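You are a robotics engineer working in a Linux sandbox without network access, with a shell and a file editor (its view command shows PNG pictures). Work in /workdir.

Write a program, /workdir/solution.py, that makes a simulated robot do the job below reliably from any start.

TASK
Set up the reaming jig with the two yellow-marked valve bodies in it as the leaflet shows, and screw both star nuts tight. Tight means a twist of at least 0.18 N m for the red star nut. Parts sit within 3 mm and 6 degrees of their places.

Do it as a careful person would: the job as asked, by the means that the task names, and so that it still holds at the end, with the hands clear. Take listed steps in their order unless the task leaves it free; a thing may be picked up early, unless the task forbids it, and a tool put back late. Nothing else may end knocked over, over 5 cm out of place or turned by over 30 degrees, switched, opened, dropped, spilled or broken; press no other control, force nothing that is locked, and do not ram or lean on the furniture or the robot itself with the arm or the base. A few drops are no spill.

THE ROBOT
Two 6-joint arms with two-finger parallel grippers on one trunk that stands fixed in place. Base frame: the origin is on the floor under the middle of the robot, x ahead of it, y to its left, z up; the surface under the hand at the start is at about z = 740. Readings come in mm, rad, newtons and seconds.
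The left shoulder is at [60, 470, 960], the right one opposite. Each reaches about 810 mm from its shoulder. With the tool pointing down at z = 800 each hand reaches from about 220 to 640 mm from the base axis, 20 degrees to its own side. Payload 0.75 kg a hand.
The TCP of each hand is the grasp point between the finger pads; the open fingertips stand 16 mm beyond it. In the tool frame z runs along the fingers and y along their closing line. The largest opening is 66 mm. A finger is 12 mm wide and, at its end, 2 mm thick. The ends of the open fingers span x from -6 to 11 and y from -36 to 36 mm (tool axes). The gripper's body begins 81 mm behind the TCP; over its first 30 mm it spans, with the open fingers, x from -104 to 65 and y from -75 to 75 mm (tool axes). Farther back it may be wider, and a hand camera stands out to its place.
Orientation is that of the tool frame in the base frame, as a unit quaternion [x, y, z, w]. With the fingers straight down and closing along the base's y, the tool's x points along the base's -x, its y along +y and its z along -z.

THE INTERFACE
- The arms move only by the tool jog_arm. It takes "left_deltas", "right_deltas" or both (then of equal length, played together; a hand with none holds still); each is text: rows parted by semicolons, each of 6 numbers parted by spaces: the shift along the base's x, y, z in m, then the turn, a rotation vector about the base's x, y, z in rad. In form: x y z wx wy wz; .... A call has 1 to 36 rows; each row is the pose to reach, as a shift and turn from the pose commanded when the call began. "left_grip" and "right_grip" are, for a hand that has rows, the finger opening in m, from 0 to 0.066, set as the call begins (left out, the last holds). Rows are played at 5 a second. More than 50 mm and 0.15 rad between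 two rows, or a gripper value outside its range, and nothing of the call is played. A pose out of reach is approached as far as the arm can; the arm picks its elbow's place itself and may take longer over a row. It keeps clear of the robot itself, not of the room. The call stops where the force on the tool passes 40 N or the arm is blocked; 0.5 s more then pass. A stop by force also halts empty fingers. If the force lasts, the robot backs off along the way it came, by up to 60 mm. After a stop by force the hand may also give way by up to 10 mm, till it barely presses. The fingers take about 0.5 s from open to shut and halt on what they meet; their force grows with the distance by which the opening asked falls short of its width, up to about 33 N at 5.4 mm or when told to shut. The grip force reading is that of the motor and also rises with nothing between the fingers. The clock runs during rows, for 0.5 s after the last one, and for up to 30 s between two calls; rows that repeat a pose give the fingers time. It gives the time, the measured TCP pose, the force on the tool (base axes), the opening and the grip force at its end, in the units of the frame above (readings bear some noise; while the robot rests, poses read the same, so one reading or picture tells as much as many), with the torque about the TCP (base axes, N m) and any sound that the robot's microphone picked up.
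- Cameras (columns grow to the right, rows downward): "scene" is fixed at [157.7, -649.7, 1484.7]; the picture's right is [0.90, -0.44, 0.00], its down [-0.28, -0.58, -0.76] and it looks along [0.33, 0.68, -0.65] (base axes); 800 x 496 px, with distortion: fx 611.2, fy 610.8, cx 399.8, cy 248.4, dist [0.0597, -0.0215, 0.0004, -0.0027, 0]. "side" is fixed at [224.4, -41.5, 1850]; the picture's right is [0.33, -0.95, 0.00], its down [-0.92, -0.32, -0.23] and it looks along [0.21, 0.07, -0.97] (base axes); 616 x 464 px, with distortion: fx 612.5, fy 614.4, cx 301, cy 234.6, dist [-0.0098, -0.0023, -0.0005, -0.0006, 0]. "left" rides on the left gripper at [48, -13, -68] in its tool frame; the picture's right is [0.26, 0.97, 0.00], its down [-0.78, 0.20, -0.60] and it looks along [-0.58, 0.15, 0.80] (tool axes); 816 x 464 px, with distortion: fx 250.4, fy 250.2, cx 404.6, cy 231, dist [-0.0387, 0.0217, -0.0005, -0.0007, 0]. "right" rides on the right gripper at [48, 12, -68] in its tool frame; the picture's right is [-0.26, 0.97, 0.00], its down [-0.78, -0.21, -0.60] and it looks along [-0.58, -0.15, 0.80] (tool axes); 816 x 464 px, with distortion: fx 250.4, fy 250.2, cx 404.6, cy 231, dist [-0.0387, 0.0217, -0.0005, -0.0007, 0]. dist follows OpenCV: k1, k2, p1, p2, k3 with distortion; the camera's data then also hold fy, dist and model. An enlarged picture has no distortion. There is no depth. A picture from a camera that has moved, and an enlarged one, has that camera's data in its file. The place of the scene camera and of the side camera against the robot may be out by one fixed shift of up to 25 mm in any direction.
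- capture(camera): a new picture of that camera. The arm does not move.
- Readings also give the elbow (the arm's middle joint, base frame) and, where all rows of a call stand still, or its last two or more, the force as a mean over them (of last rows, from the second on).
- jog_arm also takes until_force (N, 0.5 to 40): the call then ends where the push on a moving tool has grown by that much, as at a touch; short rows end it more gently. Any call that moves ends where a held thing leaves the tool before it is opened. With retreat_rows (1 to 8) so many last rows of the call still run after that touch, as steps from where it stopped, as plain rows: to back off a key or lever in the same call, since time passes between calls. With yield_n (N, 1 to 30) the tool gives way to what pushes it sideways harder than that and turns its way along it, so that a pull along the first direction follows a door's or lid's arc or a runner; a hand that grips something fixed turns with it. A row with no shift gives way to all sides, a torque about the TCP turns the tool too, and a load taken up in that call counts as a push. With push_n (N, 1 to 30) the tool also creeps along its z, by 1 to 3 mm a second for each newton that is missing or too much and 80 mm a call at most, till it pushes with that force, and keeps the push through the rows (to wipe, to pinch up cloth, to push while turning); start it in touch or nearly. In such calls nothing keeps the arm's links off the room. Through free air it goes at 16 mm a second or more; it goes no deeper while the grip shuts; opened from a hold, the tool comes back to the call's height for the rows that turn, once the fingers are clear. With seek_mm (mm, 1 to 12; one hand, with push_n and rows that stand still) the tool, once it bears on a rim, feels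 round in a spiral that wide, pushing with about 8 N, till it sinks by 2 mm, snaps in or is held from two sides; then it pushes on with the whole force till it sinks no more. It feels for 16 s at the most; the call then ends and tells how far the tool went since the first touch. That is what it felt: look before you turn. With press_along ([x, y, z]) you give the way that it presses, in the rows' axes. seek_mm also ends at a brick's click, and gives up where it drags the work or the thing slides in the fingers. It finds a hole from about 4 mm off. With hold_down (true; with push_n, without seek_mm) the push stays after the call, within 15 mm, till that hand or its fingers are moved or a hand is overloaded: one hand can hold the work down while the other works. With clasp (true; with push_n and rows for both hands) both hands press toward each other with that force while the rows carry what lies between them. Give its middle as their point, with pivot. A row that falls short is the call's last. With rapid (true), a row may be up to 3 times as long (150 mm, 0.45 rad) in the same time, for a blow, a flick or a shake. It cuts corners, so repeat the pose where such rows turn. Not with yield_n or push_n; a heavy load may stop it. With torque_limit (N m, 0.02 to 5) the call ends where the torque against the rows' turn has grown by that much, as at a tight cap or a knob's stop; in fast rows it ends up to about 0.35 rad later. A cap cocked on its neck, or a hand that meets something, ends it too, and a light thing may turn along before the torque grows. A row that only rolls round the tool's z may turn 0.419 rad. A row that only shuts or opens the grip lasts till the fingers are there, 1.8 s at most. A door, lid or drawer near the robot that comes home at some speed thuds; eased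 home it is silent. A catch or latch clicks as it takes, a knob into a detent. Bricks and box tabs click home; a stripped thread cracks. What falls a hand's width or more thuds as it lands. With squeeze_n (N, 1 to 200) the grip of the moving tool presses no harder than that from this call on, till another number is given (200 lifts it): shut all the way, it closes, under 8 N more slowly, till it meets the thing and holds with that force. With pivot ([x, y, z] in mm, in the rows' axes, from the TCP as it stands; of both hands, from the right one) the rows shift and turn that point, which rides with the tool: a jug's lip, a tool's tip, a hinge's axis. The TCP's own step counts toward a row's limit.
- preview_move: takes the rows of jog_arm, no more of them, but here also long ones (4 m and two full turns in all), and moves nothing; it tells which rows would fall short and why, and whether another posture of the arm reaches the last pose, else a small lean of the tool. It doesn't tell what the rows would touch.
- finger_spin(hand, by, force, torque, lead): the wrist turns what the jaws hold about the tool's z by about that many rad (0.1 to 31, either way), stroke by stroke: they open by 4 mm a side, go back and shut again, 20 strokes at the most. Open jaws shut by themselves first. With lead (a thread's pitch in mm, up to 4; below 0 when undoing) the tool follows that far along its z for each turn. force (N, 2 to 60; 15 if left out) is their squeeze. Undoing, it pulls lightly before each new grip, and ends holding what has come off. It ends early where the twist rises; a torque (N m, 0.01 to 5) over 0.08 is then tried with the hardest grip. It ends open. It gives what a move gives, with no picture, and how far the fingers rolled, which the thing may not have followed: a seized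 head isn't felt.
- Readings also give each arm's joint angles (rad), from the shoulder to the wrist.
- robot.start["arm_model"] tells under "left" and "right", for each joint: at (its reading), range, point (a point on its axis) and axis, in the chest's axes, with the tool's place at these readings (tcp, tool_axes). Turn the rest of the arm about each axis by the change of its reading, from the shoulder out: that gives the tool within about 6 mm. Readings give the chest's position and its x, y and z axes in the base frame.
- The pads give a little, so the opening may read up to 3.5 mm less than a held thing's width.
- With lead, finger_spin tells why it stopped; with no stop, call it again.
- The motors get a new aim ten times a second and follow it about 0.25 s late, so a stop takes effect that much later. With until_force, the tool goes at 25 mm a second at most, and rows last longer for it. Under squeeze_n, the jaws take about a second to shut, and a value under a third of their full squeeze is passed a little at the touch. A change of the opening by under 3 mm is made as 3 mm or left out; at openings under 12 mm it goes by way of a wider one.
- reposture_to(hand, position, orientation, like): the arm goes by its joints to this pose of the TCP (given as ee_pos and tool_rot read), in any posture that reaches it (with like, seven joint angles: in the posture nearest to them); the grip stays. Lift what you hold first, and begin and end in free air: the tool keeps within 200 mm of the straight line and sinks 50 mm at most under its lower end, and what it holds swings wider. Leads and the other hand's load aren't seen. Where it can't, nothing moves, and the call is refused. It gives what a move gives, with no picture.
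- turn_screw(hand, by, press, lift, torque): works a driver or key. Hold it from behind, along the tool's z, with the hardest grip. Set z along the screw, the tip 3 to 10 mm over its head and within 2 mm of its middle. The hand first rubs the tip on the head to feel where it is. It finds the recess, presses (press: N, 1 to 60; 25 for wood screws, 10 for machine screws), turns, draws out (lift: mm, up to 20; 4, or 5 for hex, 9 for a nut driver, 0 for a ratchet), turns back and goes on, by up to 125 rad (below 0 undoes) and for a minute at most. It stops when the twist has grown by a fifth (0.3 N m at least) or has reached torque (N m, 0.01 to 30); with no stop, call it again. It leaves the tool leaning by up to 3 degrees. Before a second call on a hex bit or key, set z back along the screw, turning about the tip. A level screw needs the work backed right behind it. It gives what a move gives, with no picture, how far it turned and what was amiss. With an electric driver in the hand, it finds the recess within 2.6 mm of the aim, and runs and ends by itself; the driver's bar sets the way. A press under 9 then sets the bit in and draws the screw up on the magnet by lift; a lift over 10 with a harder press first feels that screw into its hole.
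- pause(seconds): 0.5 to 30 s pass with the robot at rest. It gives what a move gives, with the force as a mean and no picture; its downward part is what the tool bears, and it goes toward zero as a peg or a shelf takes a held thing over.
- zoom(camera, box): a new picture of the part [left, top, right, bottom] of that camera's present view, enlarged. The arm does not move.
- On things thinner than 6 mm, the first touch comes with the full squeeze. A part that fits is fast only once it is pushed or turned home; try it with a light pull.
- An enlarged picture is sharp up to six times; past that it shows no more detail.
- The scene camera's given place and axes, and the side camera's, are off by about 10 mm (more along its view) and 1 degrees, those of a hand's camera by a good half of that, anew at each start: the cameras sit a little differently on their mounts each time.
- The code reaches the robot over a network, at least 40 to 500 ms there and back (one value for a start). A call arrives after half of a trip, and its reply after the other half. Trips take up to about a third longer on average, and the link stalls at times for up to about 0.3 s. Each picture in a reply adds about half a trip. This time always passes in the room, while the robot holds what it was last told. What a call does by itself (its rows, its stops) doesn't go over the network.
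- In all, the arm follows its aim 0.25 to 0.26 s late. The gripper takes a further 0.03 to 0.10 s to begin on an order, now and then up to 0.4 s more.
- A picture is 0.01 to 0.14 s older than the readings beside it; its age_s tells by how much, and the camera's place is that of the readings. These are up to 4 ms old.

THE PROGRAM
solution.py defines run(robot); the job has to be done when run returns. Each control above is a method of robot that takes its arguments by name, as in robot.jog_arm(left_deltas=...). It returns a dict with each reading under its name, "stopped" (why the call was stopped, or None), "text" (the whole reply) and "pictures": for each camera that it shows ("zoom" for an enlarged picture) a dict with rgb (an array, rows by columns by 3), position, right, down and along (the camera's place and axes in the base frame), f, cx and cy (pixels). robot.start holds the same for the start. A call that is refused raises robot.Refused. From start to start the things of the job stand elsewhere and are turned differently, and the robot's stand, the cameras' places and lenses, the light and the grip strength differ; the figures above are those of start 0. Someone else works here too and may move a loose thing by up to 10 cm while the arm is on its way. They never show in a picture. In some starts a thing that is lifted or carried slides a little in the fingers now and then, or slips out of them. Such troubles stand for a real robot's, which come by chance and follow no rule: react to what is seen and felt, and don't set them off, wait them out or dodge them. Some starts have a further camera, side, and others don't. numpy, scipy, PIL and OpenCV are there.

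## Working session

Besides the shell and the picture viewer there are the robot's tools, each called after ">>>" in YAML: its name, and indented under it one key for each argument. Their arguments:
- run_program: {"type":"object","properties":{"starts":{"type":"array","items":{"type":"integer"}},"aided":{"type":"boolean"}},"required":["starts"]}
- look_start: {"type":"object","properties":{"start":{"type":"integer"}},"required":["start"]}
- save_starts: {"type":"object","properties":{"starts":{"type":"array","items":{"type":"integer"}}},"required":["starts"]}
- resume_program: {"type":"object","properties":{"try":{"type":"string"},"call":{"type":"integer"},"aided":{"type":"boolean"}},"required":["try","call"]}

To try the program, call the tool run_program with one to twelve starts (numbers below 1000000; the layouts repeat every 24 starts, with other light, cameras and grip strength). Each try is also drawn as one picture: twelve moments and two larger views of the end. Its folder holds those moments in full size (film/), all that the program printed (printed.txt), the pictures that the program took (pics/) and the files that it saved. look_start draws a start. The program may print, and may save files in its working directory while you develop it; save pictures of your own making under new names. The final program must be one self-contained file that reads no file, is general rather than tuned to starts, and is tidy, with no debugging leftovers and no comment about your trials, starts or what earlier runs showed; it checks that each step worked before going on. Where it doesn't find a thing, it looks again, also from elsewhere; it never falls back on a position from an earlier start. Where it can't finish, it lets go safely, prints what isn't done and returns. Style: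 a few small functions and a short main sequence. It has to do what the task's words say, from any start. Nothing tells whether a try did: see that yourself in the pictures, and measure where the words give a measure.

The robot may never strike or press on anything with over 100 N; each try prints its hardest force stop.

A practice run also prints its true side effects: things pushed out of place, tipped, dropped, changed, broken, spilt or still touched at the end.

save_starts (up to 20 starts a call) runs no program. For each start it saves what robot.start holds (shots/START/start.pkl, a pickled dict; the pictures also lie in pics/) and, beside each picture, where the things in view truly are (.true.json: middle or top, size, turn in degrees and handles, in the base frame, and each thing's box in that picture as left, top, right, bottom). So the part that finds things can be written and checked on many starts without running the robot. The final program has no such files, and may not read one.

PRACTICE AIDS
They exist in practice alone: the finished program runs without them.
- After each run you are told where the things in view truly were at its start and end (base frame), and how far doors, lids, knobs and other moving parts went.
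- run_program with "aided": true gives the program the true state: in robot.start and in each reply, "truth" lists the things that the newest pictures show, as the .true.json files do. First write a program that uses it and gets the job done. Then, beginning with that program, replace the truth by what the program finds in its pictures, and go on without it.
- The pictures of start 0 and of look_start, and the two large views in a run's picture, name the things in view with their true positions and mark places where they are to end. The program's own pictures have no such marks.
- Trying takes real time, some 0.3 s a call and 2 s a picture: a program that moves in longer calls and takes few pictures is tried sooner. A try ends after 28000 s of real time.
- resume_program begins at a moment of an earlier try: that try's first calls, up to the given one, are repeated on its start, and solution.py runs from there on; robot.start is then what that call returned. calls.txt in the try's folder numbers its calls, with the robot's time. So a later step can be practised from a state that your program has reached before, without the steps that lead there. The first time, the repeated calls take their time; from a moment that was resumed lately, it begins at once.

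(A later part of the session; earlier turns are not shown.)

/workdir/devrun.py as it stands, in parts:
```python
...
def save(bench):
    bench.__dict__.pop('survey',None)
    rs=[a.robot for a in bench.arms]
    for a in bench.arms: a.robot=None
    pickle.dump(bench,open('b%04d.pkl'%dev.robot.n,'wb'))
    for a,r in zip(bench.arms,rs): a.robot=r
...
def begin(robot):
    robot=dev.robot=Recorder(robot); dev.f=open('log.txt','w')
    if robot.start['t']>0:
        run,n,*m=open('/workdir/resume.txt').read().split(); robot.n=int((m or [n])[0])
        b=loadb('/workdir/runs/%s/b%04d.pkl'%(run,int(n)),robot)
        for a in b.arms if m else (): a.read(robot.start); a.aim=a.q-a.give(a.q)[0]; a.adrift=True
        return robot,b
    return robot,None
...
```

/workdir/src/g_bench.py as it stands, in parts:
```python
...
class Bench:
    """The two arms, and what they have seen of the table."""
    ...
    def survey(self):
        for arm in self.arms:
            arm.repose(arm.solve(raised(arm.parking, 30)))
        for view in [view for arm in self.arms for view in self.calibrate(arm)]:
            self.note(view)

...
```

```bash
cd /workdir; cat > solution.py <<'EOF'
import sys; sys.path[:0]=['/workdir','/workdir/src']
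from devrun import *
def run(robot):
    robot,bench=begin(robot)
    try:
        bench=Bench(robot); bench.survey(); dev.save(bench)
    except Exception: log(traceback.format_exc()[-500:])
EOF
```

```text
(no output)
```

>>> run_program:
  starts: [48,49,50,52,54,57,58,59,61,62,63,64]

```text
start 48: the program ran to its end; ended at 55 s after 32 calls; force stops 0; side effects: none; picture: runs/023_start48/film.png
truly, at the start (base frame, mm): black vee block middle [440.0, 266.0, 753.0], turned -36.0 degrees; black vee block middle [339.0, 455.0, 753.0], turned -50.0 degrees; black vee block middle [586.0, 361.0, 753.0], turned -173.0 degrees; black vee block middle [396.0, 320.0, 753.0], turned -159.0 degrees; black vee block middle [584.0, 189.0, 753.0], turned -132.0 degrees; black vee block middle [559.0, 239.0, 753.0], turned -32.0 degrees; blue bridge plate middle [321.0, 114.0, 746.0], turned 66.0 degrees; yellow-marked valve body middle [676.0, -318.0, 765.0], turned -8.0 degrees; guide pillar middle [510.0, 345.0, 789.0], turned -90.0 degrees; knurled guide bush middle [519.0, -195.0, 751.0], turned 137.0 degrees; thick brass washer middle [404.0, -147.0, 744.0], turned 130.0 degrees; yellow-marked valve body middle [589.0, -61.0, 765.0], turned -95.0 degrees; guide pillar middle [510.0, 295.0, 789.0], turned -90.0 degrees; knurled guide bush middle [349.0, -209.0, 751.0], turned 164.0 degrees; thick brass washer middle [326.0, -117.0, 744.0], turned 162.0 degrees; red star nut middle [409.0, -257.0, 750.0], turned 25.0 degrees
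truly, at the end (base frame, mm): black vee block middle [440.0, 266.0, 753.0], turned -36.0 degrees; black vee block middle [339.0, 455.0, 753.0], turned -50.0 degrees; black vee block middle [586.0, 361.0, 753.0], turned -173.0 degrees; black vee block middle [396.0, 320.0, 753.0], turned -159.0 degrees; black vee block middle [584.0, 189.0, 753.0], turned -132.0 degrees; black vee block middle [559.0, 239.0, 753.0], turned -32.0 degrees; blue bridge plate middle [321.0, 114.0, 746.0], turned 66.0 degrees; yellow-marked valve body middle [676.0, -318.0, 765.0], turned -8.0 degrees; guide pillar middle [510.0, 345.0, 789.0], turned -90.0 degrees; knurled guide bush middle [519.0, -195.0, 751.0], turned 137.0 degrees; thick brass washer middle [404.0, -147.0, 744.0], turned 130.0 degrees; yellow-marked valve body middle [589.0, -61.0, 765.0], turned -95.0 degrees; guide pillar middle [510.0, 295.0, 789.0], turned -90.0 degrees; knurled guide bush middle [349.0, -209.0, 751.0], turned 164.0 degrees; thick brass washer middle [326.0, -117.0, 744.0], turned 162.0 degrees; red star nut middle [409.0, -257.0, 750.0], turned 25.0 degrees

start 49: the program ran to its end; ended at 52 s after 32 calls; force stops 0; side effects: none; picture: runs/023_start49/film.png
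truly, at the start (base frame, mm): black vee block middle [293.0, 398.0, 753.0], turned 46.0 degrees; black vee block middle [277.0, 334.0, 753.0], turned 38.0 degrees; black vee block middle [395.0, 322.0, 753.0], turned -154.0 degrees; black vee block middle [572.0, 189.0, 753.0], turned 48.0 degrees; black vee block middle [583.0, 247.0, 753.0], turned 165.0 degrees; black vee block middle [545.0, 300.0, 753.0], turned -92.0 degrees; blue bridge plate middle [307.0, 146.0, 746.0], turned 107.0 degrees; yellow-marked valve body middle [591.0, 118.0, 765.0], turned 158.0 degrees; guide pillar middle [486.0, 402.0, 789.0], turned -114.0 degrees; knurled guide bush middle [371.0, -340.0, 751.0], turned -121.0 degrees; thick brass washer middle [325.0, -41.0, 744.0], turned -75.0 degrees; yellow-marked valve body middle [495.0, -200.0, 765.0], turned -69.0 degrees; guide pillar middle [465.0, 356.0, 789.0], turned -114.0 degrees; knurled guide bush middle [573.0, -259.0, 751.0], turned 154.0 degrees; thick brass washer middle [268.0, -274.0, 744.0], turned -80.0 degrees; red star nut middle [399.0, -130.0, 750.0], turned 37.0 degrees
truly, at the end (base frame, mm): black vee block middle [293.0, 398.0, 753.0], turned 46.0 degrees; black vee block middle [277.0, 334.0, 753.0], turned 38.0 degrees; black vee block middle [395.0, 322.0, 753.0], turned -154.0 degrees; black vee block middle [572.0, 189.0, 753.0], turned 48.0 degrees; black vee block middle [583.0, 247.0, 753.0], turned 165.0 degrees; black vee block middle [545.0, 300.0, 753.0], turned -92.0 degrees; blue bridge plate middle [307.0, 146.0, 746.0], turned 107.0 degrees; yellow-marked valve body middle [591.0, 118.0, 765.0], turned 158.0 degrees; guide pillar middle [486.0, 402.0, 789.0], turned -114.0 degrees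; knurled guide bush middle [371.0, -340.0, 751.0], turned -121.0 degrees; thick brass washer middle [325.0, -41.0, 744.0], turned -75.0 degrees; yellow-marked valve body middle [495.0, -200.0, 765.0], turned -69.0 degrees; guide pillar middle [465.0, 356.0, 789.0], turned -114.0 degrees; knurled guide bush middle [573.0, -259.0, 751.0], turned 154.0 degrees; thick brass washer middle [268.0, -274.0, 744.0], turned -80.0 degrees; red star nut middle [399.0, -130.0, 750.0], turned 37.0 degrees

start 50: the program ran to its end; ended at 46 s after 32 calls; force stops 0; side effects: none; picture: runs/023_start50/film.png
truly, at the start (base frame, mm): black vee block middle [407.0, 309.0, 753.0], turned -144.0 degrees; black vee block middle [408.0, 178.0, 753.0], turned 175.0 degrees; black vee block middle [621.0, 233.0, 753.0], turned -79.0 degrees; black vee block middle [626.0, 166.0, 753.0], turned 52.0 degrees; black vee block middle [325.0, 189.0, 753.0], turned 52.0 degrees; black vee block middle [359.0, 385.0, 753.0], turned 12.0 degrees; blue bridge plate middle [395.0, -37.0, 746.0], turned -75.0 degrees; yellow-marked valve body middle [633.0, 37.0, 765.0], turned 159.0 degrees; guide pillar middle [535.0, 361.0, 789.0], turned -98.0 degrees; knurled guide bush middle [568.0, -154.0, 751.0], turned 133.0 degrees; thick brass washer middle [549.0, -412.0, 744.0], turned -97.0 degrees; yellow-marked valve body middle [477.0, -297.0, 765.0], turned 11.0 degrees; guide pillar middle [528.0, 312.0, 789.0], turned -98.0 degrees; knurled guide bush middle [376.0, -226.0, 751.0], turned 166.0 degrees; thick brass washer middle [607.0, -58.0, 744.0], turned -131.0 degrees; red star nut middle [300.0, 23.0, 750.0], turned 115.0 degrees
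truly, at the end (base frame, mm): black vee block middle [407.0, 309.0, 753.0], turned -144.0 degrees; black vee block middle [408.0, 178.0, 753.0], turned 175.0 degrees; black vee block middle [621.0, 233.0, 753.0], turned -79.0 degrees; black vee block middle [626.0, 166.0, 753.0], turned 52.0 degrees; black vee block middle [325.0, 189.0, 753.0], turned 52.0 degrees; black vee block middle [359.0, 385.0, 753.0], turned 12.0 degrees; blue bridge plate middle [395.0, -37.0, 746.0], turned -75.0 degrees; yellow-marked valve body middle [633.0, 37.0, 765.0], turned 159.0 degrees; guide pillar middle [535.0, 361.0, 789.0], turned -98.0 degrees; knurled guide bush middle [568.0, -154.0, 751.0], turned 133.0 degrees; thick brass washer middle [549.0, -412.0, 744.0], turned -97.0 degrees; yellow-marked valve body middle [477.0, -297.0, 765.0], turned 11.0 degrees; guide pillar middle [528.0, 312.0, 789.0], turned -98.0 degrees; knurled guide bush middle [376.0, -226.0, 751.0], turned 166.0 degrees; thick brass washer middle [607.0, -58.0, 744.0], turned -131.0 degrees; red star nut middle [300.0, 23.0, 750.0], turned 115.0 degrees

start 52: the program ran to its end; ended at 51 s after 32 calls; force stops 0; side effects: none; picture: runs/023_start52/film.png
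truly, at the start (base frame, mm): black vee block middle [369.0, 46.0, 753.0], turned -142.0 degrees; black vee block middle [392.0, 232.0, 753.0], turned 11.0 degrees; black vee block middle [395.0, 142.0, 753.0], turned 124.0 degrees; black vee block middle [616.0, -79.0, 753.0], turned 112.0 degrees; black vee block middle [442.0, 281.0, 753.0], turned 0.0 degrees; black vee block middle [353.0, 141.0, 753.0], turned 70.0 degrees; blue bridge plate middle [380.0, -154.0, 746.0], turned -86.0 degrees; yellow-marked valve body middle [593.0, -169.0, 765.0], turned -151.0 degrees; guide pillar middle [624.0, 258.0, 789.0], turned -77.0 degrees; knurled guide bush middle [444.0, -124.0, 751.0], turned 137.0 degrees; thick brass washer middle [485.0, -300.0, 744.0], turned 146.0 degrees; yellow-marked valve body middle [723.0, -403.0, 765.0], turned -28.0 degrees; guide pillar middle [635.0, 210.0, 789.0], turned -77.0 degrees; knurled guide bush middle [464.0, -354.0, 751.0], turned 125.0 degrees; thick brass washer middle [460.0, -451.0, 744.0], turned 79.0 degrees; red star nut middle [309.0, -144.0, 750.0], turned 19.0 degrees
truly, at the end (base frame, mm): black vee block middle [369.0, 46.0, 753.0], turned -142.0 degrees; black vee block middle [392.0, 232.0, 753.0], turned 11.0 degrees; black vee block middle [395.0, 142.0, 753.0], turned 124.0 degrees; black vee block middle [616.0, -79.0, 753.0], turned 112.0 degrees; black vee block middle [442.0, 281.0, 753.0], turned 0.0 degrees; black vee block middle [353.0, 141.0, 753.0], turned 70.0 degrees; blue bridge plate middle [380.0, -154.0, 746.0], turned -86.0 degrees; yellow-marked valve body middle [593.0, -169.0, 765.0], turned -151.0 degrees; guide pillar middle [624.0, 258.0, 789.0], turned -77.0 degrees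; knurled guide bush middle [444.0, -124.0, 751.0], turned 137.0 degrees; thick brass washer middle [485.0, -300.0, 744.0], turned 146.0 degrees; yellow-marked valve body middle [723.0, -403.0, 765.0], turned -28.0 degrees; guide pillar middle [635.0, 210.0, 789.0], turned -77.0 degrees; knurled guide bush middle [464.0, -354.0, 751.0], turned 125.0 degrees; thick brass washer middle [460.0, -451.0, 744.0], turned 79.0 degrees; red star nut middle [309.0, -144.0, 750.0], turned 19.0 degrees

start 54: the program ran to its end; ended at 54 s after 32 calls; force stops 0; side effects: none; picture: runs/023_start54/film.png
truly, at the start (base frame, mm): black vee block middle [397.0, 274.0, 753.0], turned -125.0 degrees; black vee block middle [389.0, 425.0, 753.0], turned -139.0 degrees; black vee block middle [437.0, 460.0, 753.0], turned -24.0 degrees; black vee block middle [491.0, 306.0, 753.0], turned -40.0 degrees; black vee block middle [309.0, 195.0, 753.0], turned -42.0 degrees; black vee block middle [486.0, 244.0, 753.0], turned 39.0 degrees; blue bridge plate middle [404.0, 40.0, 746.0], turned -83.0 degrees; yellow-marked valve body middle [645.0, -244.0, 765.0], turned 149.0 degrees; guide pillar middle [635.0, 331.0, 789.0], turned -111.0 degrees; knurled guide bush middle [323.0, -46.0, 751.0], turned 176.0 degrees; thick brass washer middle [441.0, -291.0, 744.0], turned -160.0 degrees; yellow-marked valve body middle [451.0, -377.0, 765.0], turned 151.0 degrees; guide pillar middle [617.0, 284.0, 789.0], turned -111.0 degrees; knurled guide bush middle [359.0, -181.0, 751.0], turned 76.0 degrees; thick brass washer middle [513.0, -139.0, 744.0], turned -69.0 degrees; red star nut middle [506.0, -263.0, 750.0], turned 118.0 degrees
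truly, at the end (base frame, mm): black vee block middle [397.0, 274.0, 753.0], turned -125.0 degrees; black vee block middle [389.0, 425.0, 753.0], turned -139.0 degrees; black vee block middle [437.0, 460.0, 753.0], turned -24.0 degrees; black vee block middle [491.0, 306.0, 753.0], turned -40.0 degrees; black vee block middle [309.0, 195.0, 753.0], turned -42.0 degrees; black vee block middle [486.0, 244.0, 753.0], turned 39.0 degrees; blue bridge plate middle [404.0, 40.0, 746.0], turned -83.0 degrees; yellow-marked valve body middle [645.0, -244.0, 765.0], turned 149.0 degrees; guide pillar middle [635.0, 331.0, 789.0], turned -111.0 degrees; knurled guide bush middle [323.0, -46.0, 751.0], turned 176.0 degrees; thick brass washer middle [441.0, -291.0, 744.0], turned -160.0 degrees; yellow-marked valve body middle [451.0, -377.0, 765.0], turned 151.0 degrees; guide pillar middle [617.0, 284.0, 789.0], turned -111.0 degrees; knurled guide bush middle [359.0, -181.0, 751.0], turned 76.0 degrees; thick brass washer middle [513.0, -139.0, 744.0], turned -69.0 degrees; red star nut middle [506.0, -263.0, 750.0], turned 118.0 degrees

start 57: the program ran to its end; ended at 45 s after 32 calls; force stops 0; side effects: none; picture: runs/023_start57/film.png
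truly, at the start (base frame, mm): black vee block middle [586.0, 166.0, 753.0], turned -105.0 degrees; black vee block middle [370.0, -12.0, 753.0], turned 21.0 degrees; black vee block middle [425.0, 228.0, 753.0], turned 63.0 degrees; black vee block middle [490.0, 215.0, 753.0], turned 96.0 degrees; black vee block middle [278.0, 166.0, 753.0], turned -156.0 degrees; black vee block middle [427.0, 183.0, 753.0], turned -24.0 degrees; blue bridge plate middle [295.0, -26.0, 746.0], turned 86.0 degrees; yellow-marked valve body middle [604.0, -74.0, 765.0], turned -71.0 degrees; guide pillar middle [523.0, 336.0, 789.0], turned -116.0 degrees; knurled guide bush middle [562.0, -228.0, 751.0], turned 54.0 degrees; thick brass washer middle [455.0, -351.0, 744.0], turned -87.0 degrees; yellow-marked valve body middle [572.0, -364.0, 765.0], turned -43.0 degrees; guide pillar middle [501.0, 291.0, 789.0], turned -116.0 degrees; knurled guide bush middle [280.0, -347.0, 751.0], turned 168.0 degrees; thick brass washer middle [318.0, -227.0, 744.0], turned -24.0 degrees; red star nut middle [421.0, -279.0, 750.0], turned 60.0 degrees
truly, at the end (base frame, mm): black vee block middle [586.0, 166.0, 753.0], turned -105.0 degrees; black vee block middle [370.0, -12.0, 753.0], turned 21.0 degrees; black vee block middle [425.0, 228.0, 753.0], turned 63.0 degrees; black vee block middle [490.0, 215.0, 753.0], turned 96.0 degrees; black vee block middle [278.0, 166.0, 753.0], turned -156.0 degrees; black vee block middle [427.0, 183.0, 753.0], turned -24.0 degrees; blue bridge plate middle [295.0, -26.0, 746.0], turned 86.0 degrees; yellow-marked valve body middle [604.0, -74.0, 765.0], turned -71.0 degrees; guide pillar middle [523.0, 336.0, 789.0], turned -116.0 degrees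; knurled guide bush middle [562.0, -228.0, 751.0], turned 54.0 degrees; thick brass washer middle [455.0, -351.0, 744.0], turned -87.0 degrees; yellow-marked valve body middle [572.0, -364.0, 765.0], turned -43.0 degrees; guide pillar middle [501.0, 291.0, 789.0], turned -116.0 degrees; knurled guide bush middle [280.0, -347.0, 751.0], turned 168.0 degrees; thick brass washer middle [318.0, -227.0, 744.0], turned -24.0 degrees; red star nut middle [421.0, -279.0, 750.0], turned 60.0 degrees

start 58: the program ran to its end; ended at 46 s after 32 calls; force stops 0; side effects: none; picture: runs/023_start58/film.png
truly, at the start (base frame, mm): black vee block middle [356.0, 300.0, 753.0], turned 176.0 degrees; black vee block middle [311.0, 258.0, 753.0], turned -7.0 degrees; black vee block middle [442.0, 179.0, 753.0], turned 172.0 degrees; black vee block middle [550.0, -55.0, 753.0], turned -173.0 degrees; black vee block middle [565.0, 107.0, 753.0], turned -98.0 degrees; black vee block middle [375.0, 101.0, 753.0], turned -93.0 degrees; blue bridge plate middle [285.0, -77.0, 746.0], turned 83.0 degrees; yellow-marked valve body middle [470.0, -216.0, 765.0], turned 110.0 degrees; guide pillar middle [532.0, 299.0, 789.0], turned -66.0 degrees; knurled guide bush middle [538.0, -448.0, 751.0], turned 145.0 degrees; thick brass washer middle [285.0, -305.0, 744.0], turned 152.0 degrees; yellow-marked valve body middle [470.0, -348.0, 765.0], turned 54.0 degrees; guide pillar middle [553.0, 254.0, 789.0], turned -66.0 degrees; knurled guide bush middle [579.0, -104.0, 751.0], turned 164.0 degrees; thick brass washer middle [359.0, -83.0, 744.0], turned 47.0 degrees; red star nut middle [269.0, -362.0, 750.0], turned -104.0 degrees
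truly, at the end (base frame, mm): black vee block middle [356.0, 300.0, 753.0], turned 176.0 degrees; black vee block middle [311.0, 258.0, 753.0], turned -7.0 degrees; black vee block middle [442.0, 179.0, 753.0], turned 172.0 degrees; black vee block middle [550.0, -55.0, 753.0], turned -173.0 degrees; black vee block middle [565.0, 107.0, 753.0], turned -98.0 degrees; black vee block middle [375.0, 101.0, 753.0], turned -93.0 degrees; blue bridge plate middle [285.0, -77.0, 746.0], turned 83.0 degrees; yellow-marked valve body middle [470.0, -216.0, 765.0], turned 110.0 degrees; guide pillar middle [532.0, 299.0, 789.0], turned -66.0 degrees; knurled guide bush middle [538.0, -448.0, 751.0], turned 145.0 degrees; thick brass washer middle [285.0, -305.0, 744.0], turned 152.0 degrees; yellow-marked valve body middle [470.0, -348.0, 765.0], turned 54.0 degrees; guide pillar middle [553.0, 254.0, 789.0], turned -66.0 degrees; knurled guide bush middle [579.0, -104.0, 751.0], turned 164.0 degrees; thick brass washer middle [359.0, -83.0, 744.0], turned 47.0 degrees; red star nut middle [269.0, -362.0, 750.0], turned -104.0 degrees

start 59: the program ran to its end; ended at 48 s after 32 calls; force stops 0; side effects: none; picture: runs/023_start59/film.png
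truly, at the start (base frame, mm): black vee block middle [509.0, 203.0, 753.0], turned -91.0 degrees; black vee block middle [360.0, 160.0, 753.0], turned 76.0 degrees; black vee block middle [560.0, 310.0, 753.0], turned -139.0 degrees; black vee block middle [278.0, 110.0, 753.0], turned 152.0 degrees; black vee block middle [541.0, 93.0, 753.0], turned -46.0 degrees; black vee block middle [277.0, 161.0, 753.0], turned -49.0 degrees; blue bridge plate middle [289.0, -153.0, 746.0], turned 77.0 degrees; yellow-marked valve body middle [564.0, -303.0, 765.0], turned -180.0 degrees; guide pillar middle [413.0, 327.0, 789.0], turned -109.0 degrees; knurled guide bush middle [429.0, -382.0, 751.0], turned -37.0 degrees; thick brass washer middle [515.0, -455.0, 744.0], turned 157.0 degrees; yellow-marked valve body middle [402.0, -289.0, 765.0], turned -24.0 degrees; guide pillar middle [396.0, 280.0, 789.0], turned -109.0 degrees; knurled guide bush middle [372.0, -379.0, 751.0], turned 106.0 degrees; thick brass washer middle [381.0, 37.0, 744.0], turned -129.0 degrees; red star nut middle [293.0, -385.0, 750.0], turned 13.0 degrees
truly, at the end (base frame, mm): black vee block middle [509.0, 203.0, 753.0], turned -91.0 degrees; black vee block middle [360.0, 160.0, 753.0], turned 76.0 degrees; black vee block middle [560.0, 310.0, 753.0], turned -139.0 degrees; black vee block middle [278.0, 110.0, 753.0], turned 152.0 degrees; black vee block middle [541.0, 93.0, 753.0], turned -46.0 degrees; black vee block middle [277.0, 161.0, 753.0], turned -49.0 degrees; blue bridge plate middle [289.0, -153.0, 746.0], turned 77.0 degrees; yellow-marked valve body middle [564.0, -303.0, 765.0], turned -180.0 degrees; guide pillar middle [413.0, 327.0, 789.0], turned -109.0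 degrees; knurled guide bush middle [429.0, -382.0, 751.0], turned -37.0 degrees; thick brass washer middle [515.0, -455.0, 744.0], turned 157.0 degrees; yellow-marked valve body middle [402.0, -289.0, 765.0], turned -24.0 degrees; guide pillar middle [396.0, 280.0, 789.0], turned -109.0 degrees; knurled guide bush middle [372.0, -379.0, 751.0], turned 106.0 degrees; thick brass washer middle [381.0, 37.0, 744.0], turned -129.0 degrees; red star nut middle [293.0, -385.0, 750.0], turned 13.0 degrees

start 61: the program ran to its end; ended at 54 s after 32 calls; force stops 0; side effects: none; picture: runs/023_start61/film.png
truly, at the start (base frame, mm): black vee block middle [392.0, 370.0, 753.0], turned -5.0 degrees; black vee block middle [560.0, 236.0, 753.0], turned -100.0 degrees; black vee block middle [530.0, 466.0, 753.0], turned 92.0 degrees; black vee block middle [395.0, 235.0, 753.0], turned 46.0 degrees; black vee block middle [611.0, 107.0, 753.0], turned 173.0 degrees; black vee block middle [545.0, 348.0, 753.0], turned 102.0 degrees; blue bridge plate middle [376.0, 17.0, 746.0], turned -116.0 degrees; yellow-marked valve body middle [615.0, -10.0, 765.0], turned -141.0 degrees; guide pillar middle [647.0, 295.0, 789.0], turned -103.0 degrees; knurled guide bush middle [492.0, -240.0, 751.0], turned 73.0 degrees; thick brass washer middle [655.0, -344.0, 744.0], turned 129.0 degrees; yellow-marked valve body middle [476.0, -441.0, 765.0], turned 82.0 degrees; guide pillar middle [636.0, 246.0, 789.0], turned -103.0 degrees; knurled guide bush middle [447.0, -324.0, 751.0], turned 11.0 degrees; thick brass washer middle [433.0, -158.0, 744.0], turned -155.0 degrees; red star nut middle [401.0, -383.0, 750.0], turned -13.0 degrees
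truly, at the end (base frame, mm): black vee block middle [392.0, 370.0, 753.0], turned -5.0 degrees; black vee block middle [560.0, 236.0, 753.0], turned -100.0 degrees; black vee block middle [530.0, 466.0, 753.0], turned 92.0 degrees; black vee block middle [395.0, 235.0, 753.0], turned 46.0 degrees; black vee block middle [611.0, 107.0, 753.0], turned 173.0 degrees; black vee block middle [545.0, 348.0, 753.0], turned 102.0 degrees; blue bridge plate middle [376.0, 17.0, 746.0], turned -116.0 degrees; yellow-marked valve body middle [615.0, -10.0, 765.0], turned -141.0 degrees; guide pillar middle [647.0, 295.0, 789.0], turned -103.0 degrees; knurled guide bush middle [492.0, -240.0, 751.0], turned 73.0 degrees; thick brass washer middle [655.0, -344.0, 744.0], turned 129.0 degrees; yellow-marked valve body middle [476.0, -441.0, 765.0], turned 82.0 degrees; guide pillar middle [636.0, 246.0, 789.0], turned -103.0 degrees; knurled guide bush middle [447.0, -324.0, 751.0], turned 11.0 degrees; thick brass washer middle [433.0, -158.0, 744.0], turned -155.0 degrees; red star nut middle [401.0, -383.0, 750.0], turned -13.0 degrees

start 62: the program ran to its end; ended at 53 s after 32 calls; force stops 0; side effects: none; picture: runs/023_start62/film.png
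truly, at the start (base frame, mm): black vee block middle [635.0, 326.0, 753.0], turned 20.0 degrees; black vee block middle [459.0, 503.0, 753.0], turned 121.0 degrees; black vee block middle [536.0, 379.0, 753.0], turned -115.0 degrees; black vee block middle [436.0, 99.0, 753.0], turned 85.0 degrees; black vee block middle [693.0, 449.0, 753.0], turned -35.0 degrees; black vee block middle [512.0, 482.0, 753.0], turned -36.0 degrees; blue bridge plate middle [444.0, 296.0, 746.0], turned 83.0 degrees; yellow-marked valve body middle [630.0, -61.0, 765.0], turned -122.0 degrees; guide pillar middle [610.0, 445.0, 789.0], turned -90.0 degrees; knurled guide bush middle [707.0, 248.0, 751.0], turned -5.0 degrees; thick brass washer middle [403.0, -24.0, 744.0], turned -11.0 degrees; yellow-marked valve body middle [454.0, -173.0, 765.0], turned -35.0 degrees; guide pillar middle [610.0, 395.0, 789.0], turned -90.0 degrees; knurled guide bush middle [368.0, -267.0, 751.0], turned 74.0 degrees; thick brass washer middle [388.0, 106.0, 744.0], turned 26.0 degrees; red star nut middle [458.0, -287.0, 750.0], turned 87.0 degrees
truly, at the end (base frame, mm): black vee block middle [635.0, 326.0, 753.0], turned 20.0 degrees; black vee block middle [459.0, 503.0, 753.0], turned 121.0 degrees; black vee block middle [536.0, 379.0, 753.0], turned -115.0 degrees; black vee block middle [436.0, 99.0, 753.0], turned 85.0 degrees; black vee block middle [693.0, 449.0, 753.0], turned -35.0 degrees; black vee block middle [512.0, 482.0, 753.0], turned -36.0 degrees; blue bridge plate middle [444.0, 296.0, 746.0], turned 83.0 degrees; yellow-marked valve body middle [630.0, -61.0, 765.0], turned -122.0 degrees; guide pillar middle [610.0, 445.0, 789.0], turned -90.0 degrees; knurled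 guide bush middle [707.0, 248.0, 751.0], turned -5.0 degrees; thick brass washer middle [403.0, -24.0, 744.0], turned -11.0 degrees; yellow-marked valve body middle [454.0, -173.0, 765.0], turned -35.0 degrees; guide pillar middle [610.0, 395.0, 789.0], turned -90.0 degrees; knurled guide bush middle [368.0, -267.0, 751.0], turned 74.0 degrees; thick brass washer middle [388.0, 106.0, 744.0], turned 26.0 degrees; red star nut middle [458.0, -287.0, 750.0], turned 87.0 degrees

start 63: the program ran to its end; ended at 55 s after 32 calls; force stops 0; side effects: none; picture: runs/023_start63/film.png
truly, at the start (base frame, mm): black vee block middle [612.0, -65.0, 753.0], turned 70.0 degrees; black vee block middle [547.0, 183.0, 753.0], turned 124.0 degrees; black vee block middle [559.0, 286.0, 753.0], turned 78.0 degrees; black vee block middle [312.0, 154.0, 753.0], turned -159.0 degrees; black vee block middle [616.0, 223.0, 753.0], turned 112.0 degrees; black vee block middle [593.0, 17.0, 753.0], turned -41.0 degrees; blue bridge plate middle [367.0, -105.0, 746.0], turned 112.0 degrees; yellow-marked valve body middle [432.0, -464.0, 765.0], turned 43.0 degrees; guide pillar middle [466.0, 296.0, 789.0], turned -70.0 degrees; knurled guide bush middle [458.0, -302.0, 751.0], turned -118.0 degrees; thick brass washer middle [608.0, -243.0, 744.0], turned 134.0 degrees; yellow-marked valve body middle [614.0, -173.0, 765.0], turned 165.0 degrees; guide pillar middle [483.0, 249.0, 789.0], turned -70.0 degrees; knurled guide bush middle [529.0, -264.0, 751.0], turned 3.0 degrees; thick brass washer middle [345.0, -319.0, 744.0], turned -140.0 degrees; red star nut middle [596.0, -388.0, 750.0], turned 90.0 degrees
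truly, at the end (base frame, mm): black vee block middle [612.0, -65.0, 753.0], turned 70.0 degrees; black vee block middle [547.0, 183.0, 753.0], turned 124.0 degrees; black vee block middle [559.0, 286.0, 753.0], turned 78.0 degrees; black vee block middle [312.0, 154.0, 753.0], turned -159.0 degrees; black vee block middle [616.0, 223.0, 753.0], turned 112.0 degrees; black vee block middle [593.0, 17.0, 753.0], turned -41.0 degrees; blue bridge plate middle [367.0, -105.0, 746.0], turned 112.0 degrees; yellow-marked valve body middle [432.0, -464.0, 765.0], turned 43.0 degrees; guide pillar middle [466.0, 296.0, 789.0], turned -70.0 degrees; knurled guide bush middle [458.0, -302.0, 751.0], turned -118.0 degrees; thick brass washer middle [608.0, -243.0, 744.0], turned 134.0 degrees; yellow-marked valve body middle [614.0, -173.0, 765.0], turned 165.0 degrees; guide pillar middle [483.0, 249.0, 789.0], turned -70.0 degrees; knurled guide bush middle [529.0, -264.0, 751.0], turned 3.0 degrees; thick brass washer middle [345.0, -319.0, 744.0], turned -140.0 degrees; red star nut middle [596.0, -388.0, 750.0], turned 90.0 degrees

start 64: the program ran to its end; ended at 50 s after 32 calls; force stops 0; side effects: none; picture: runs/023_start64/film.png
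truly, at the start (base frame, mm): black vee block middle [376.0, 182.0, 753.0], turned -159.0 degrees; black vee block middle [488.0, 440.0, 753.0], turned -180.0 degrees; black vee block middle [334.0, 341.0, 753.0], turned -54.0 degrees; black vee block middle [583.0, 57.0, 753.0], turned 37.0 degrees; black vee block middle [379.0, 103.0, 753.0], turned -96.0 degrees; black vee block middle [445.0, 305.0, 753.0], turned 128.0 degrees; blue bridge plate middle [315.0, 127.0, 746.0], turned -93.0 degrees; yellow-marked valve body middle [561.0, -41.0, 765.0], turned -54.0 degrees; guide pillar middle [583.0, 363.0, 789.0], turned -79.0 degrees; knurled guide bush middle [464.0, -119.0, 751.0], turned -67.0 degrees; thick brass washer middle [505.0, -167.0, 744.0], turned -87.0 degrees; yellow-marked valve body middle [432.0, -219.0, 765.0], turned 88.0 degrees; guide pillar middle [593.0, 314.0, 789.0], turned -79.0 degrees; knurled guide bush middle [646.0, -189.0, 751.0], turned -20.0 degrees; thick brass washer middle [374.0, -292.0, 744.0], turned 179.0 degrees; red star nut middle [461.0, -292.0, 750.0], turned 100.0 degrees
truly, at the end (base frame, mm): black vee block middle [376.0, 182.0, 753.0], turned -159.0 degrees; black vee block middle [488.0, 440.0, 753.0], turned -180.0 degrees; black vee block middle [334.0, 341.0, 753.0], turned -54.0 degrees; black vee block middle [583.0, 57.0, 753.0], turned 37.0 degrees; black vee block middle [379.0, 103.0, 753.0], turned -96.0 degrees; black vee block middle [445.0, 305.0, 753.0], turned 128.0 degrees; blue bridge plate middle [315.0, 127.0, 746.0], turned -93.0 degrees; yellow-marked valve body middle [561.0, -41.0, 765.0], turned -54.0 degrees; guide pillar middle [583.0, 363.0, 789.0], turned -79.0 degrees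; knurled guide bush middle [464.0, -119.0, 751.0], turned -67.0 degrees; thick brass washer middle [505.0, -167.0, 744.0], turned -87.0 degrees; yellow-marked valve body middle [432.0, -219.0, 765.0], turned 88.0 degrees; guide pillar middle [593.0, 314.0, 789.0], turned -79.0 degrees; knurled guide bush middle [646.0, -189.0, 751.0], turned -20.0 degrees; thick brass washer middle [374.0, -292.0, 744.0], turned 179.0 degrees; red star nut middle [461.0, -292.0, 750.0], turned 100.0 degrees
```

>>> run_program:
  starts: [65,66,67,68,69,70,71]

```text
start 65: the program ran to its end; ended at 51 s after 32 calls; force stops 0; side effects: none; picture: runs/024_start65/film.png
truly, at the start (base frame, mm): black vee block middle [387.0, 438.0, 753.0], turned -6.0 degrees; black vee block middle [352.0, 322.0, 753.0], turned 145.0 degrees; black vee block middle [360.0, 369.0, 753.0], turned -153.0 degrees; black vee block middle [289.0, 274.0, 753.0], turned -177.0 degrees; black vee block middle [619.0, 444.0, 753.0], turned 162.0 degrees; black vee block middle [285.0, 509.0, 753.0], turned 46.0 degrees; blue bridge plate middle [578.0, 113.0, 746.0], turned -87.0 degrees; yellow-marked valve body middle [414.0, -193.0, 765.0], turned 131.0 degrees; guide pillar middle [474.0, 361.0, 789.0], turned -70.0 degrees; knurled guide bush middle [272.0, -86.0, 751.0], turned 141.0 degrees; thick brass washer middle [329.0, -105.0, 744.0], turned -78.0 degrees; yellow-marked valve body middle [605.0, -258.0, 765.0], turned -9.0 degrees; guide pillar middle [491.0, 314.0, 789.0], turned -70.0 degrees; knurled guide bush middle [314.0, -361.0, 751.0], turned -148.0 degrees; thick brass washer middle [316.0, -209.0, 744.0], turned -126.0 degrees; red star nut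 middle [334.0, -272.0, 750.0], turned -104.0 degrees
truly, at the end (base frame, mm): black vee block middle [387.0, 438.0, 753.0], turned -6.0 degrees; black vee block middle [352.0, 322.0, 753.0], turned 145.0 degrees; black vee block middle [360.0, 369.0, 753.0], turned -153.0 degrees; black vee block middle [289.0, 274.0, 753.0], turned -177.0 degrees; black vee block middle [619.0, 444.0, 753.0], turned 162.0 degrees; black vee block middle [285.0, 509.0, 753.0], turned 46.0 degrees; blue bridge plate middle [578.0, 113.0, 746.0], turned -87.0 degrees; yellow-marked valve body middle [414.0, -193.0, 765.0], turned 131.0 degrees; guide pillar middle [474.0, 361.0, 789.0], turned -70.0 degrees; knurled guide bush middle [272.0, -86.0, 751.0], turned 141.0 degrees; thick brass washer middle [329.0, -105.0, 744.0], turned -78.0 degrees; yellow-marked valve body middle [605.0, -258.0, 765.0], turned -9.0 degrees; guide pillar middle [491.0, 314.0, 789.0], turned -70.0 degrees; knurled guide bush middle [314.0, -361.0, 751.0], turned -148.0 degrees; thick brass washer middle [316.0, -209.0, 744.0], turned -126.0 degrees; red star nut middle [334.0, -272.0, 750.0], turned -104.0 degrees

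start 66: the program ran to its end; ended at 70 s after 47 calls; force stops 0; side effects: none; picture: runs/024_start66/film.png
truly, at the start (base frame, mm): black vee block middle [503.0, 478.0, 753.0], turned -26.0 degrees; black vee block middle [364.0, 547.0, 753.0], turned 79.0 degrees; black vee block middle [309.0, 212.0, 753.0], turned 177.0 degrees; black vee block middle [441.0, 405.0, 753.0], turned 163.0 degrees; black vee block middle [572.0, 361.0, 753.0], turned -120.0 degrees; black vee block middle [515.0, 424.0, 753.0], turned -179.0 degrees; blue bridge plate middle [376.0, 161.0, 746.0], turned -91.0 degrees; yellow-marked valve body middle [563.0, -279.0, 765.0], turned -154.0 degrees; guide pillar middle [660.0, 455.0, 789.0], turned -69.0 degrees; knurled guide bush middle [448.0, -295.0, 751.0], turned -47.0 degrees; thick brass washer middle [588.0, 119.0, 744.0], turned -45.0 degrees; yellow-marked valve body middle [465.0, -106.0, 765.0], turned 147.0 degrees; guide pillar middle [679.0, 408.0, 789.0], turned -69.0 degrees; knurled guide bush middle [442.0, 27.0, 751.0], turned -2.0 degrees; thick brass washer middle [428.0, 110.0, 744.0], turned 175.0 degrees; red star nut middle [473.0, -29.0, 750.0], turned 94.0 degrees
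truly, at the end (base frame, mm): black vee block middle [503.0, 478.0, 753.0], turned -26.0 degrees; black vee block middle [364.0, 547.0, 753.0], turned 79.0 degrees; black vee block middle [309.0, 212.0, 753.0], turned 177.0 degrees; black vee block middle [441.0, 405.0, 753.0], turned 163.0 degrees; black vee block middle [572.0, 361.0, 753.0], turned -120.0 degrees; black vee block middle [515.0, 424.0, 753.0], turned -179.0 degrees; blue bridge plate middle [376.0, 161.0, 746.0], turned -91.0 degrees; yellow-marked valve body middle [563.0, -279.0, 765.0], turned -154.0 degrees; guide pillar middle [660.0, 455.0, 789.0], turned -69.0 degrees; knurled guide bush middle [448.0, -295.0, 751.0], turned -47.0 degrees; thick brass washer middle [588.0, 119.0, 744.0], turned -45.0 degrees; yellow-marked valve body middle [465.0, -106.0, 765.0], turned 147.0 degrees; guide pillar middle [679.0, 408.0, 789.0], turned -69.0 degrees; knurled guide bush middle [442.0, 27.0, 751.0], turned -2.0 degrees; thick brass washer middle [428.0, 110.0, 744.0], turned 175.0 degrees; red star nut middle [473.0, -29.0, 750.0], turned 94.0 degrees

start 67: the program ran to its end; ended at 48 s after 32 calls; force stops 0; side effects: none; picture: runs/024_start67/film.png
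truly, at the start (base frame, mm): black vee block middle [287.0, 254.0, 753.0], turned 8.0 degrees; black vee block middle [499.0, 194.0, 753.0], turned -138.0 degrees; black vee block middle [374.0, 355.0, 753.0], turned -12.0 degrees; black vee block middle [596.0, 204.0, 753.0], turned -119.0 degrees; black vee block middle [425.0, 431.0, 753.0], turned -70.0 degrees; black vee block middle [405.0, 266.0, 753.0], turned -171.0 degrees; blue bridge plate middle [345.0, 18.0, 746.0], turned 89.0 degrees; yellow-marked valve body middle [563.0, 83.0, 765.0], turned -66.0 degrees; guide pillar middle [505.0, 310.0, 789.0], turned -62.0 degrees; knurled guide bush middle [372.0, -184.0, 751.0], turned -46.0 degrees; thick brass washer middle [365.0, -349.0, 744.0], turned 5.0 degrees; yellow-marked valve body middle [496.0, -296.0, 765.0], turned -56.0 degrees; guide pillar middle [528.0, 266.0, 789.0], turned -62.0 degrees; knurled guide bush middle [559.0, -109.0, 751.0], turned -78.0 degrees; thick brass washer middle [297.0, -374.0, 744.0], turned 49.0 degrees; red star nut middle [275.0, -36.0, 750.0], turned 36.0 degrees
truly, at the end (base frame, mm): black vee block middle [287.0, 254.0, 753.0], turned 8.0 degrees; black vee block middle [499.0, 194.0, 753.0], turned -138.0 degrees; black vee block middle [374.0, 355.0, 753.0], turned -12.0 degrees; black vee block middle [596.0, 204.0, 753.0], turned -119.0 degrees; black vee block middle [425.0, 431.0, 753.0], turned -70.0 degrees; black vee block middle [405.0, 266.0, 753.0], turned -171.0 degrees; blue bridge plate middle [345.0, 18.0, 746.0], turned 89.0 degrees; yellow-marked valve body middle [563.0, 83.0, 765.0], turned -66.0 degrees; guide pillar middle [505.0, 310.0, 789.0], turned -62.0 degrees;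 knurled guide bush middle [372.0, -184.0, 751.0], turned -46.0 degrees; thick brass washer middle [365.0, -349.0, 744.0], turned 5.0 degrees; yellow-marked valve body middle [496.0, -296.0, 765.0], turned -56.0 degrees; guide pillar middle [528.0, 266.0, 789.0], turned -62.0 degrees; knurled guide bush middle [559.0, -109.0, 751.0], turned -78.0 degrees; thick brass washer middle [297.0, -374.0, 744.0], turned 49.0 degrees; red star nut middle [275.0, -36.0, 750.0], turned 36.0 degrees

start 68: the program ran to its end; ended at 47 s after 32 calls; force stops 0; side effects: none; picture: runs/024_start68/film.png
truly, at the start (base frame, mm): black vee block middle [632.0, 268.0, 753.0], turned 50.0 degrees; black vee block middle [296.0, 49.0, 753.0], turned -140.0 degrees; black vee block middle [329.0, 361.0, 753.0], turned 69.0 degrees; black vee block middle [448.0, 83.0, 753.0], turned 68.0 degrees; black vee block middle [663.0, 162.0, 753.0], turned -157.0 degrees; black vee block middle [479.0, 379.0, 753.0], turned 102.0 degrees; blue bridge plate middle [369.0, 160.0, 746.0], turned -84.0 degrees; yellow-marked valve body middle [613.0, -16.0, 765.0], turned 95.0 degrees; guide pillar middle [616.0, 469.0, 789.0], turned -94.0 degrees; knurled guide bush middle [548.0, -234.0, 751.0], turned 37.0 degrees; thick brass washer middle [463.0, -185.0, 744.0], turned -48.0 degrees; yellow-marked valve body middle [656.0, 91.0, 765.0], turned 99.0 degrees; guide pillar middle [613.0, 420.0, 789.0], turned -94.0 degrees; knurled guide bush middle [487.0, -46.0, 751.0], turned 4.0 degrees; thick brass washer middle [296.0, 171.0, 744.0], turned -177.0 degrees; red star nut middle [633.0, -122.0, 750.0], turned -84.0 degrees
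truly, at the end (base frame, mm): black vee block middle [632.0, 268.0, 753.0], turned 50.0 degrees; black vee block middle [296.0, 49.0, 753.0], turned -140.0 degrees; black vee block middle [329.0, 361.0, 753.0], turned 69.0 degrees; black vee block middle [448.0, 83.0, 753.0], turned 68.0 degrees; black vee block middle [663.0, 162.0, 753.0], turned -157.0 degrees; black vee block middle [479.0, 379.0, 753.0], turned 102.0 degrees; blue bridge plate middle [369.0, 160.0, 746.0], turned -84.0 degrees; yellow-marked valve body middle [613.0, -16.0, 765.0], turned 95.0 degrees; guide pillar middle [616.0, 469.0, 789.0], turned -94.0 degrees; knurled guide bush middle [548.0, -234.0, 751.0], turned 37.0 degrees; thick brass washer middle [463.0, -185.0, 744.0], turned -48.0 degrees; yellow-marked valve body middle [656.0, 91.0, 765.0], turned 99.0 degrees; guide pillar middle [613.0, 420.0, 789.0], turned -94.0 degrees; knurled guide bush middle [487.0, -46.0, 751.0], turned 4.0 degrees; thick brass washer middle [296.0, 171.0, 744.0], turned -177.0 degrees; red star nut middle [633.0, -122.0, 750.0], turned -84.0 degrees

start 69: the program ran to its end; ended at 63 s after 32 calls; force stops 0; side effects: none; picture: runs/024_start69/film.png
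truly, at the start (base frame, mm): black vee block middle [327.0, 157.0, 753.0], turned -76.0 degrees; black vee block middle [387.0, 85.0, 753.0], turned 95.0 degrees; black vee block middle [537.0, 175.0, 753.0], turned 53.0 degrees; black vee block middle [416.0, 34.0, 753.0], turned 149.0 degrees; black vee block middle [473.0, 181.0, 753.0], turned 160.0 degrees; black vee block middle [429.0, 114.0, 753.0], turned -130.0 degrees; blue bridge plate middle [329.0, -94.0, 746.0], turned 92.0 degrees; yellow-marked valve body middle [638.0, -82.0, 765.0], turned 83.0 degrees; guide pillar middle [587.0, 291.0, 789.0], turned -101.0 degrees; knurled guide bush middle [411.0, -197.0, 751.0], turned -24.0 degrees; thick brass washer middle [363.0, -319.0, 744.0], turned 149.0 degrees; yellow-marked valve body middle [351.0, -472.0, 765.0], turned -3.0 degrees; guide pillar middle [577.0, 242.0, 789.0], turned -101.0 degrees; knurled guide bush middle [544.0, -334.0, 751.0], turned 96.0 degrees; thick brass washer middle [487.0, -377.0, 744.0], turned -15.0 degrees; red star nut middle [517.0, -266.0, 750.0], turned 101.0 degrees
truly, at the end (base frame, mm): black vee block middle [327.0, 157.0, 753.0], turned -76.0 degrees; black vee block middle [387.0, 85.0, 753.0], turned 95.0 degrees; black vee block middle [537.0, 175.0, 753.0], turned 53.0 degrees; black vee block middle [416.0, 34.0, 753.0], turned 149.0 degrees; black vee block middle [473.0, 181.0, 753.0], turned 160.0 degrees; black vee block middle [429.0, 114.0, 753.0], turned -130.0 degrees; blue bridge plate middle [329.0, -94.0, 746.0], turned 92.0 degrees; yellow-marked valve body middle [638.0, -82.0, 765.0], turned 83.0 degrees; guide pillar middle [587.0, 291.0, 789.0], turned -101.0 degrees;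 knurled guide bush middle [411.0, -197.0, 751.0], turned -24.0 degrees; thick brass washer middle [363.0, -319.0, 744.0], turned 149.0 degrees; yellow-marked valve body middle [351.0, -472.0, 765.0], turned -3.0 degrees; guide pillar middle [577.0, 242.0, 789.0], turned -101.0 degrees; knurled guide bush middle [544.0, -334.0, 751.0], turned 96.0 degrees; thick brass washer middle [487.0, -377.0, 744.0], turned -15.0 degrees; red star nut middle [517.0, -266.0, 750.0], turned 101.0 degrees

start 70: the program ran to its end; ended at 45 s after 32 calls; force stops 0; side effects: none; picture: runs/024_start70/film.png
truly, at the start (base frame, mm): black vee block middle [346.0, 296.0, 753.0], turned 52.0 degrees; black vee block middle [309.0, 239.0, 753.0], turned -80.0 degrees; black vee block middle [430.0, 292.0, 753.0], turned 128.0 degrees; black vee block middle [304.0, 24.0, 753.0], turned -106.0 degrees; black vee block middle [495.0, 334.0, 753.0], turned -124.0 degrees; black vee block middle [463.0, 482.0, 753.0], turned 157.0 degrees; blue bridge plate middle [402.0, 69.0, 746.0], turned -92.0 degrees; yellow-marked valve body middle [653.0, -154.0, 765.0], turned 34.0 degrees; guide pillar middle [569.0, 297.0, 789.0], turned -55.0 degrees; knurled guide bush middle [672.0, -350.0, 751.0], turned 19.0 degrees; thick brass washer middle [531.0, -291.0, 744.0], turned 71.0 degrees; yellow-marked valve body middle [369.0, -402.0, 765.0], turned 15.0 degrees; guide pillar middle [598.0, 256.0, 789.0], turned -55.0 degrees; knurled guide bush middle [601.0, 61.0, 751.0], turned 68.0 degrees; thick brass washer middle [453.0, -299.0, 744.0], turned 52.0 degrees; red star nut middle [336.0, -121.0, 750.0], turned -118.0 degrees
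truly, at the end (base frame, mm): black vee block middle [346.0, 296.0, 753.0], turned 52.0 degrees; black vee block middle [309.0, 239.0, 753.0], turned -80.0 degrees; black vee block middle [430.0, 292.0, 753.0], turned 128.0 degrees; black vee block middle [304.0, 24.0, 753.0], turned -106.0 degrees; black vee block middle [495.0, 334.0, 753.0], turned -124.0 degrees; black vee block middle [463.0, 482.0, 753.0], turned 157.0 degrees; blue bridge plate middle [402.0, 69.0, 746.0], turned -92.0 degrees; yellow-marked valve body middle [653.0, -154.0, 765.0], turned 34.0 degrees; guide pillar middle [569.0, 297.0, 789.0], turned -55.0 degrees; knurled guide bush middle [672.0, -350.0, 751.0], turned 19.0 degrees; thick brass washer middle [531.0, -291.0, 744.0], turned 71.0 degrees; yellow-marked valve body middle [369.0, -402.0, 765.0], turned 15.0 degrees; guide pillar middle [598.0, 256.0, 789.0], turned -55.0 degrees; knurled guide bush middle [601.0, 61.0, 751.0], turned 68.0 degrees; thick brass washer middle [453.0, -299.0, 744.0], turned 52.0 degrees; red star nut middle [336.0, -121.0, 750.0], turned -118.0 degrees

start 71: the program ran to its end; ended at 51 s after 32 calls; force stops 0; side effects: none; picture: runs/024_start71/film.png
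truly, at the start (base frame, mm): black vee block middle [427.0, 107.0, 753.0], turned -172.0 degrees; black vee block middle [497.0, 410.0, 753.0], turned -93.0 degrees; black vee block middle [530.0, 297.0, 753.0], turned 80.0 degrees; black vee block middle [432.0, -66.0, 753.0], turned 15.0 degrees; black vee block middle [485.0, 285.0, 753.0], turned 12.0 degrees; black vee block middle [399.0, 472.0, 753.0], turned -71.0 degrees; blue bridge plate middle [370.0, 50.0, 746.0], turned -89.0 degrees; yellow-marked valve body middle [635.0, -95.0, 765.0], turned -1.0 degrees; guide pillar middle [598.0, 239.0, 789.0], turned -64.0 degrees; knurled guide bush middle [311.0, -36.0, 751.0], turned 13.0 degrees; thick brass washer middle [392.0, 263.0, 744.0], turned 148.0 degrees; yellow-marked valve body middle [360.0, -296.0, 765.0], turned 127.0 degrees; guide pillar middle [620.0, 195.0, 789.0], turned -64.0 degrees; knurled guide bush middle [523.0, -413.0, 751.0], turned -117.0 degrees; thick brass washer middle [425.0, 35.0, 744.0], turned -166.0 degrees; red star nut middle [578.0, -343.0, 750.0], turned -16.0 degrees
truly, at the end (base frame, mm): black vee block middle [427.0, 107.0, 753.0], turned -172.0 degrees; black vee block middle [497.0, 410.0, 753.0], turned -93.0 degrees; black vee block middle [530.0, 297.0, 753.0], turned 80.0 degrees; black vee block middle [432.0, -66.0, 753.0], turned 15.0 degrees; black vee block middle [485.0, 285.0, 753.0], turned 12.0 degrees; black vee block middle [399.0, 472.0, 753.0], turned -71.0 degrees; blue bridge plate middle [370.0, 50.0, 746.0], turned -89.0 degrees; yellow-marked valve body middle [635.0, -95.0, 765.0], turned -1.0 degrees; guide pillar middle [598.0, 239.0, 789.0], turned -64.0 degrees; knurled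 guide bush middle [311.0, -36.0, 751.0], turned 13.0 degrees; thick brass washer middle [392.0, 263.0, 744.0], turned 148.0 degrees; yellow-marked valve body middle [360.0, -296.0, 765.0], turned 127.0 degrees; guide pillar middle [620.0, 195.0, 789.0], turned -64.0 degrees; knurled guide bush middle [523.0, -413.0, 751.0], turned -117.0 degrees; thick brass washer middle [425.0, 35.0, 744.0], turned -166.0 degrees; red star nut middle [578.0, -343.0, 750.0], turned -16.0 degrees
```

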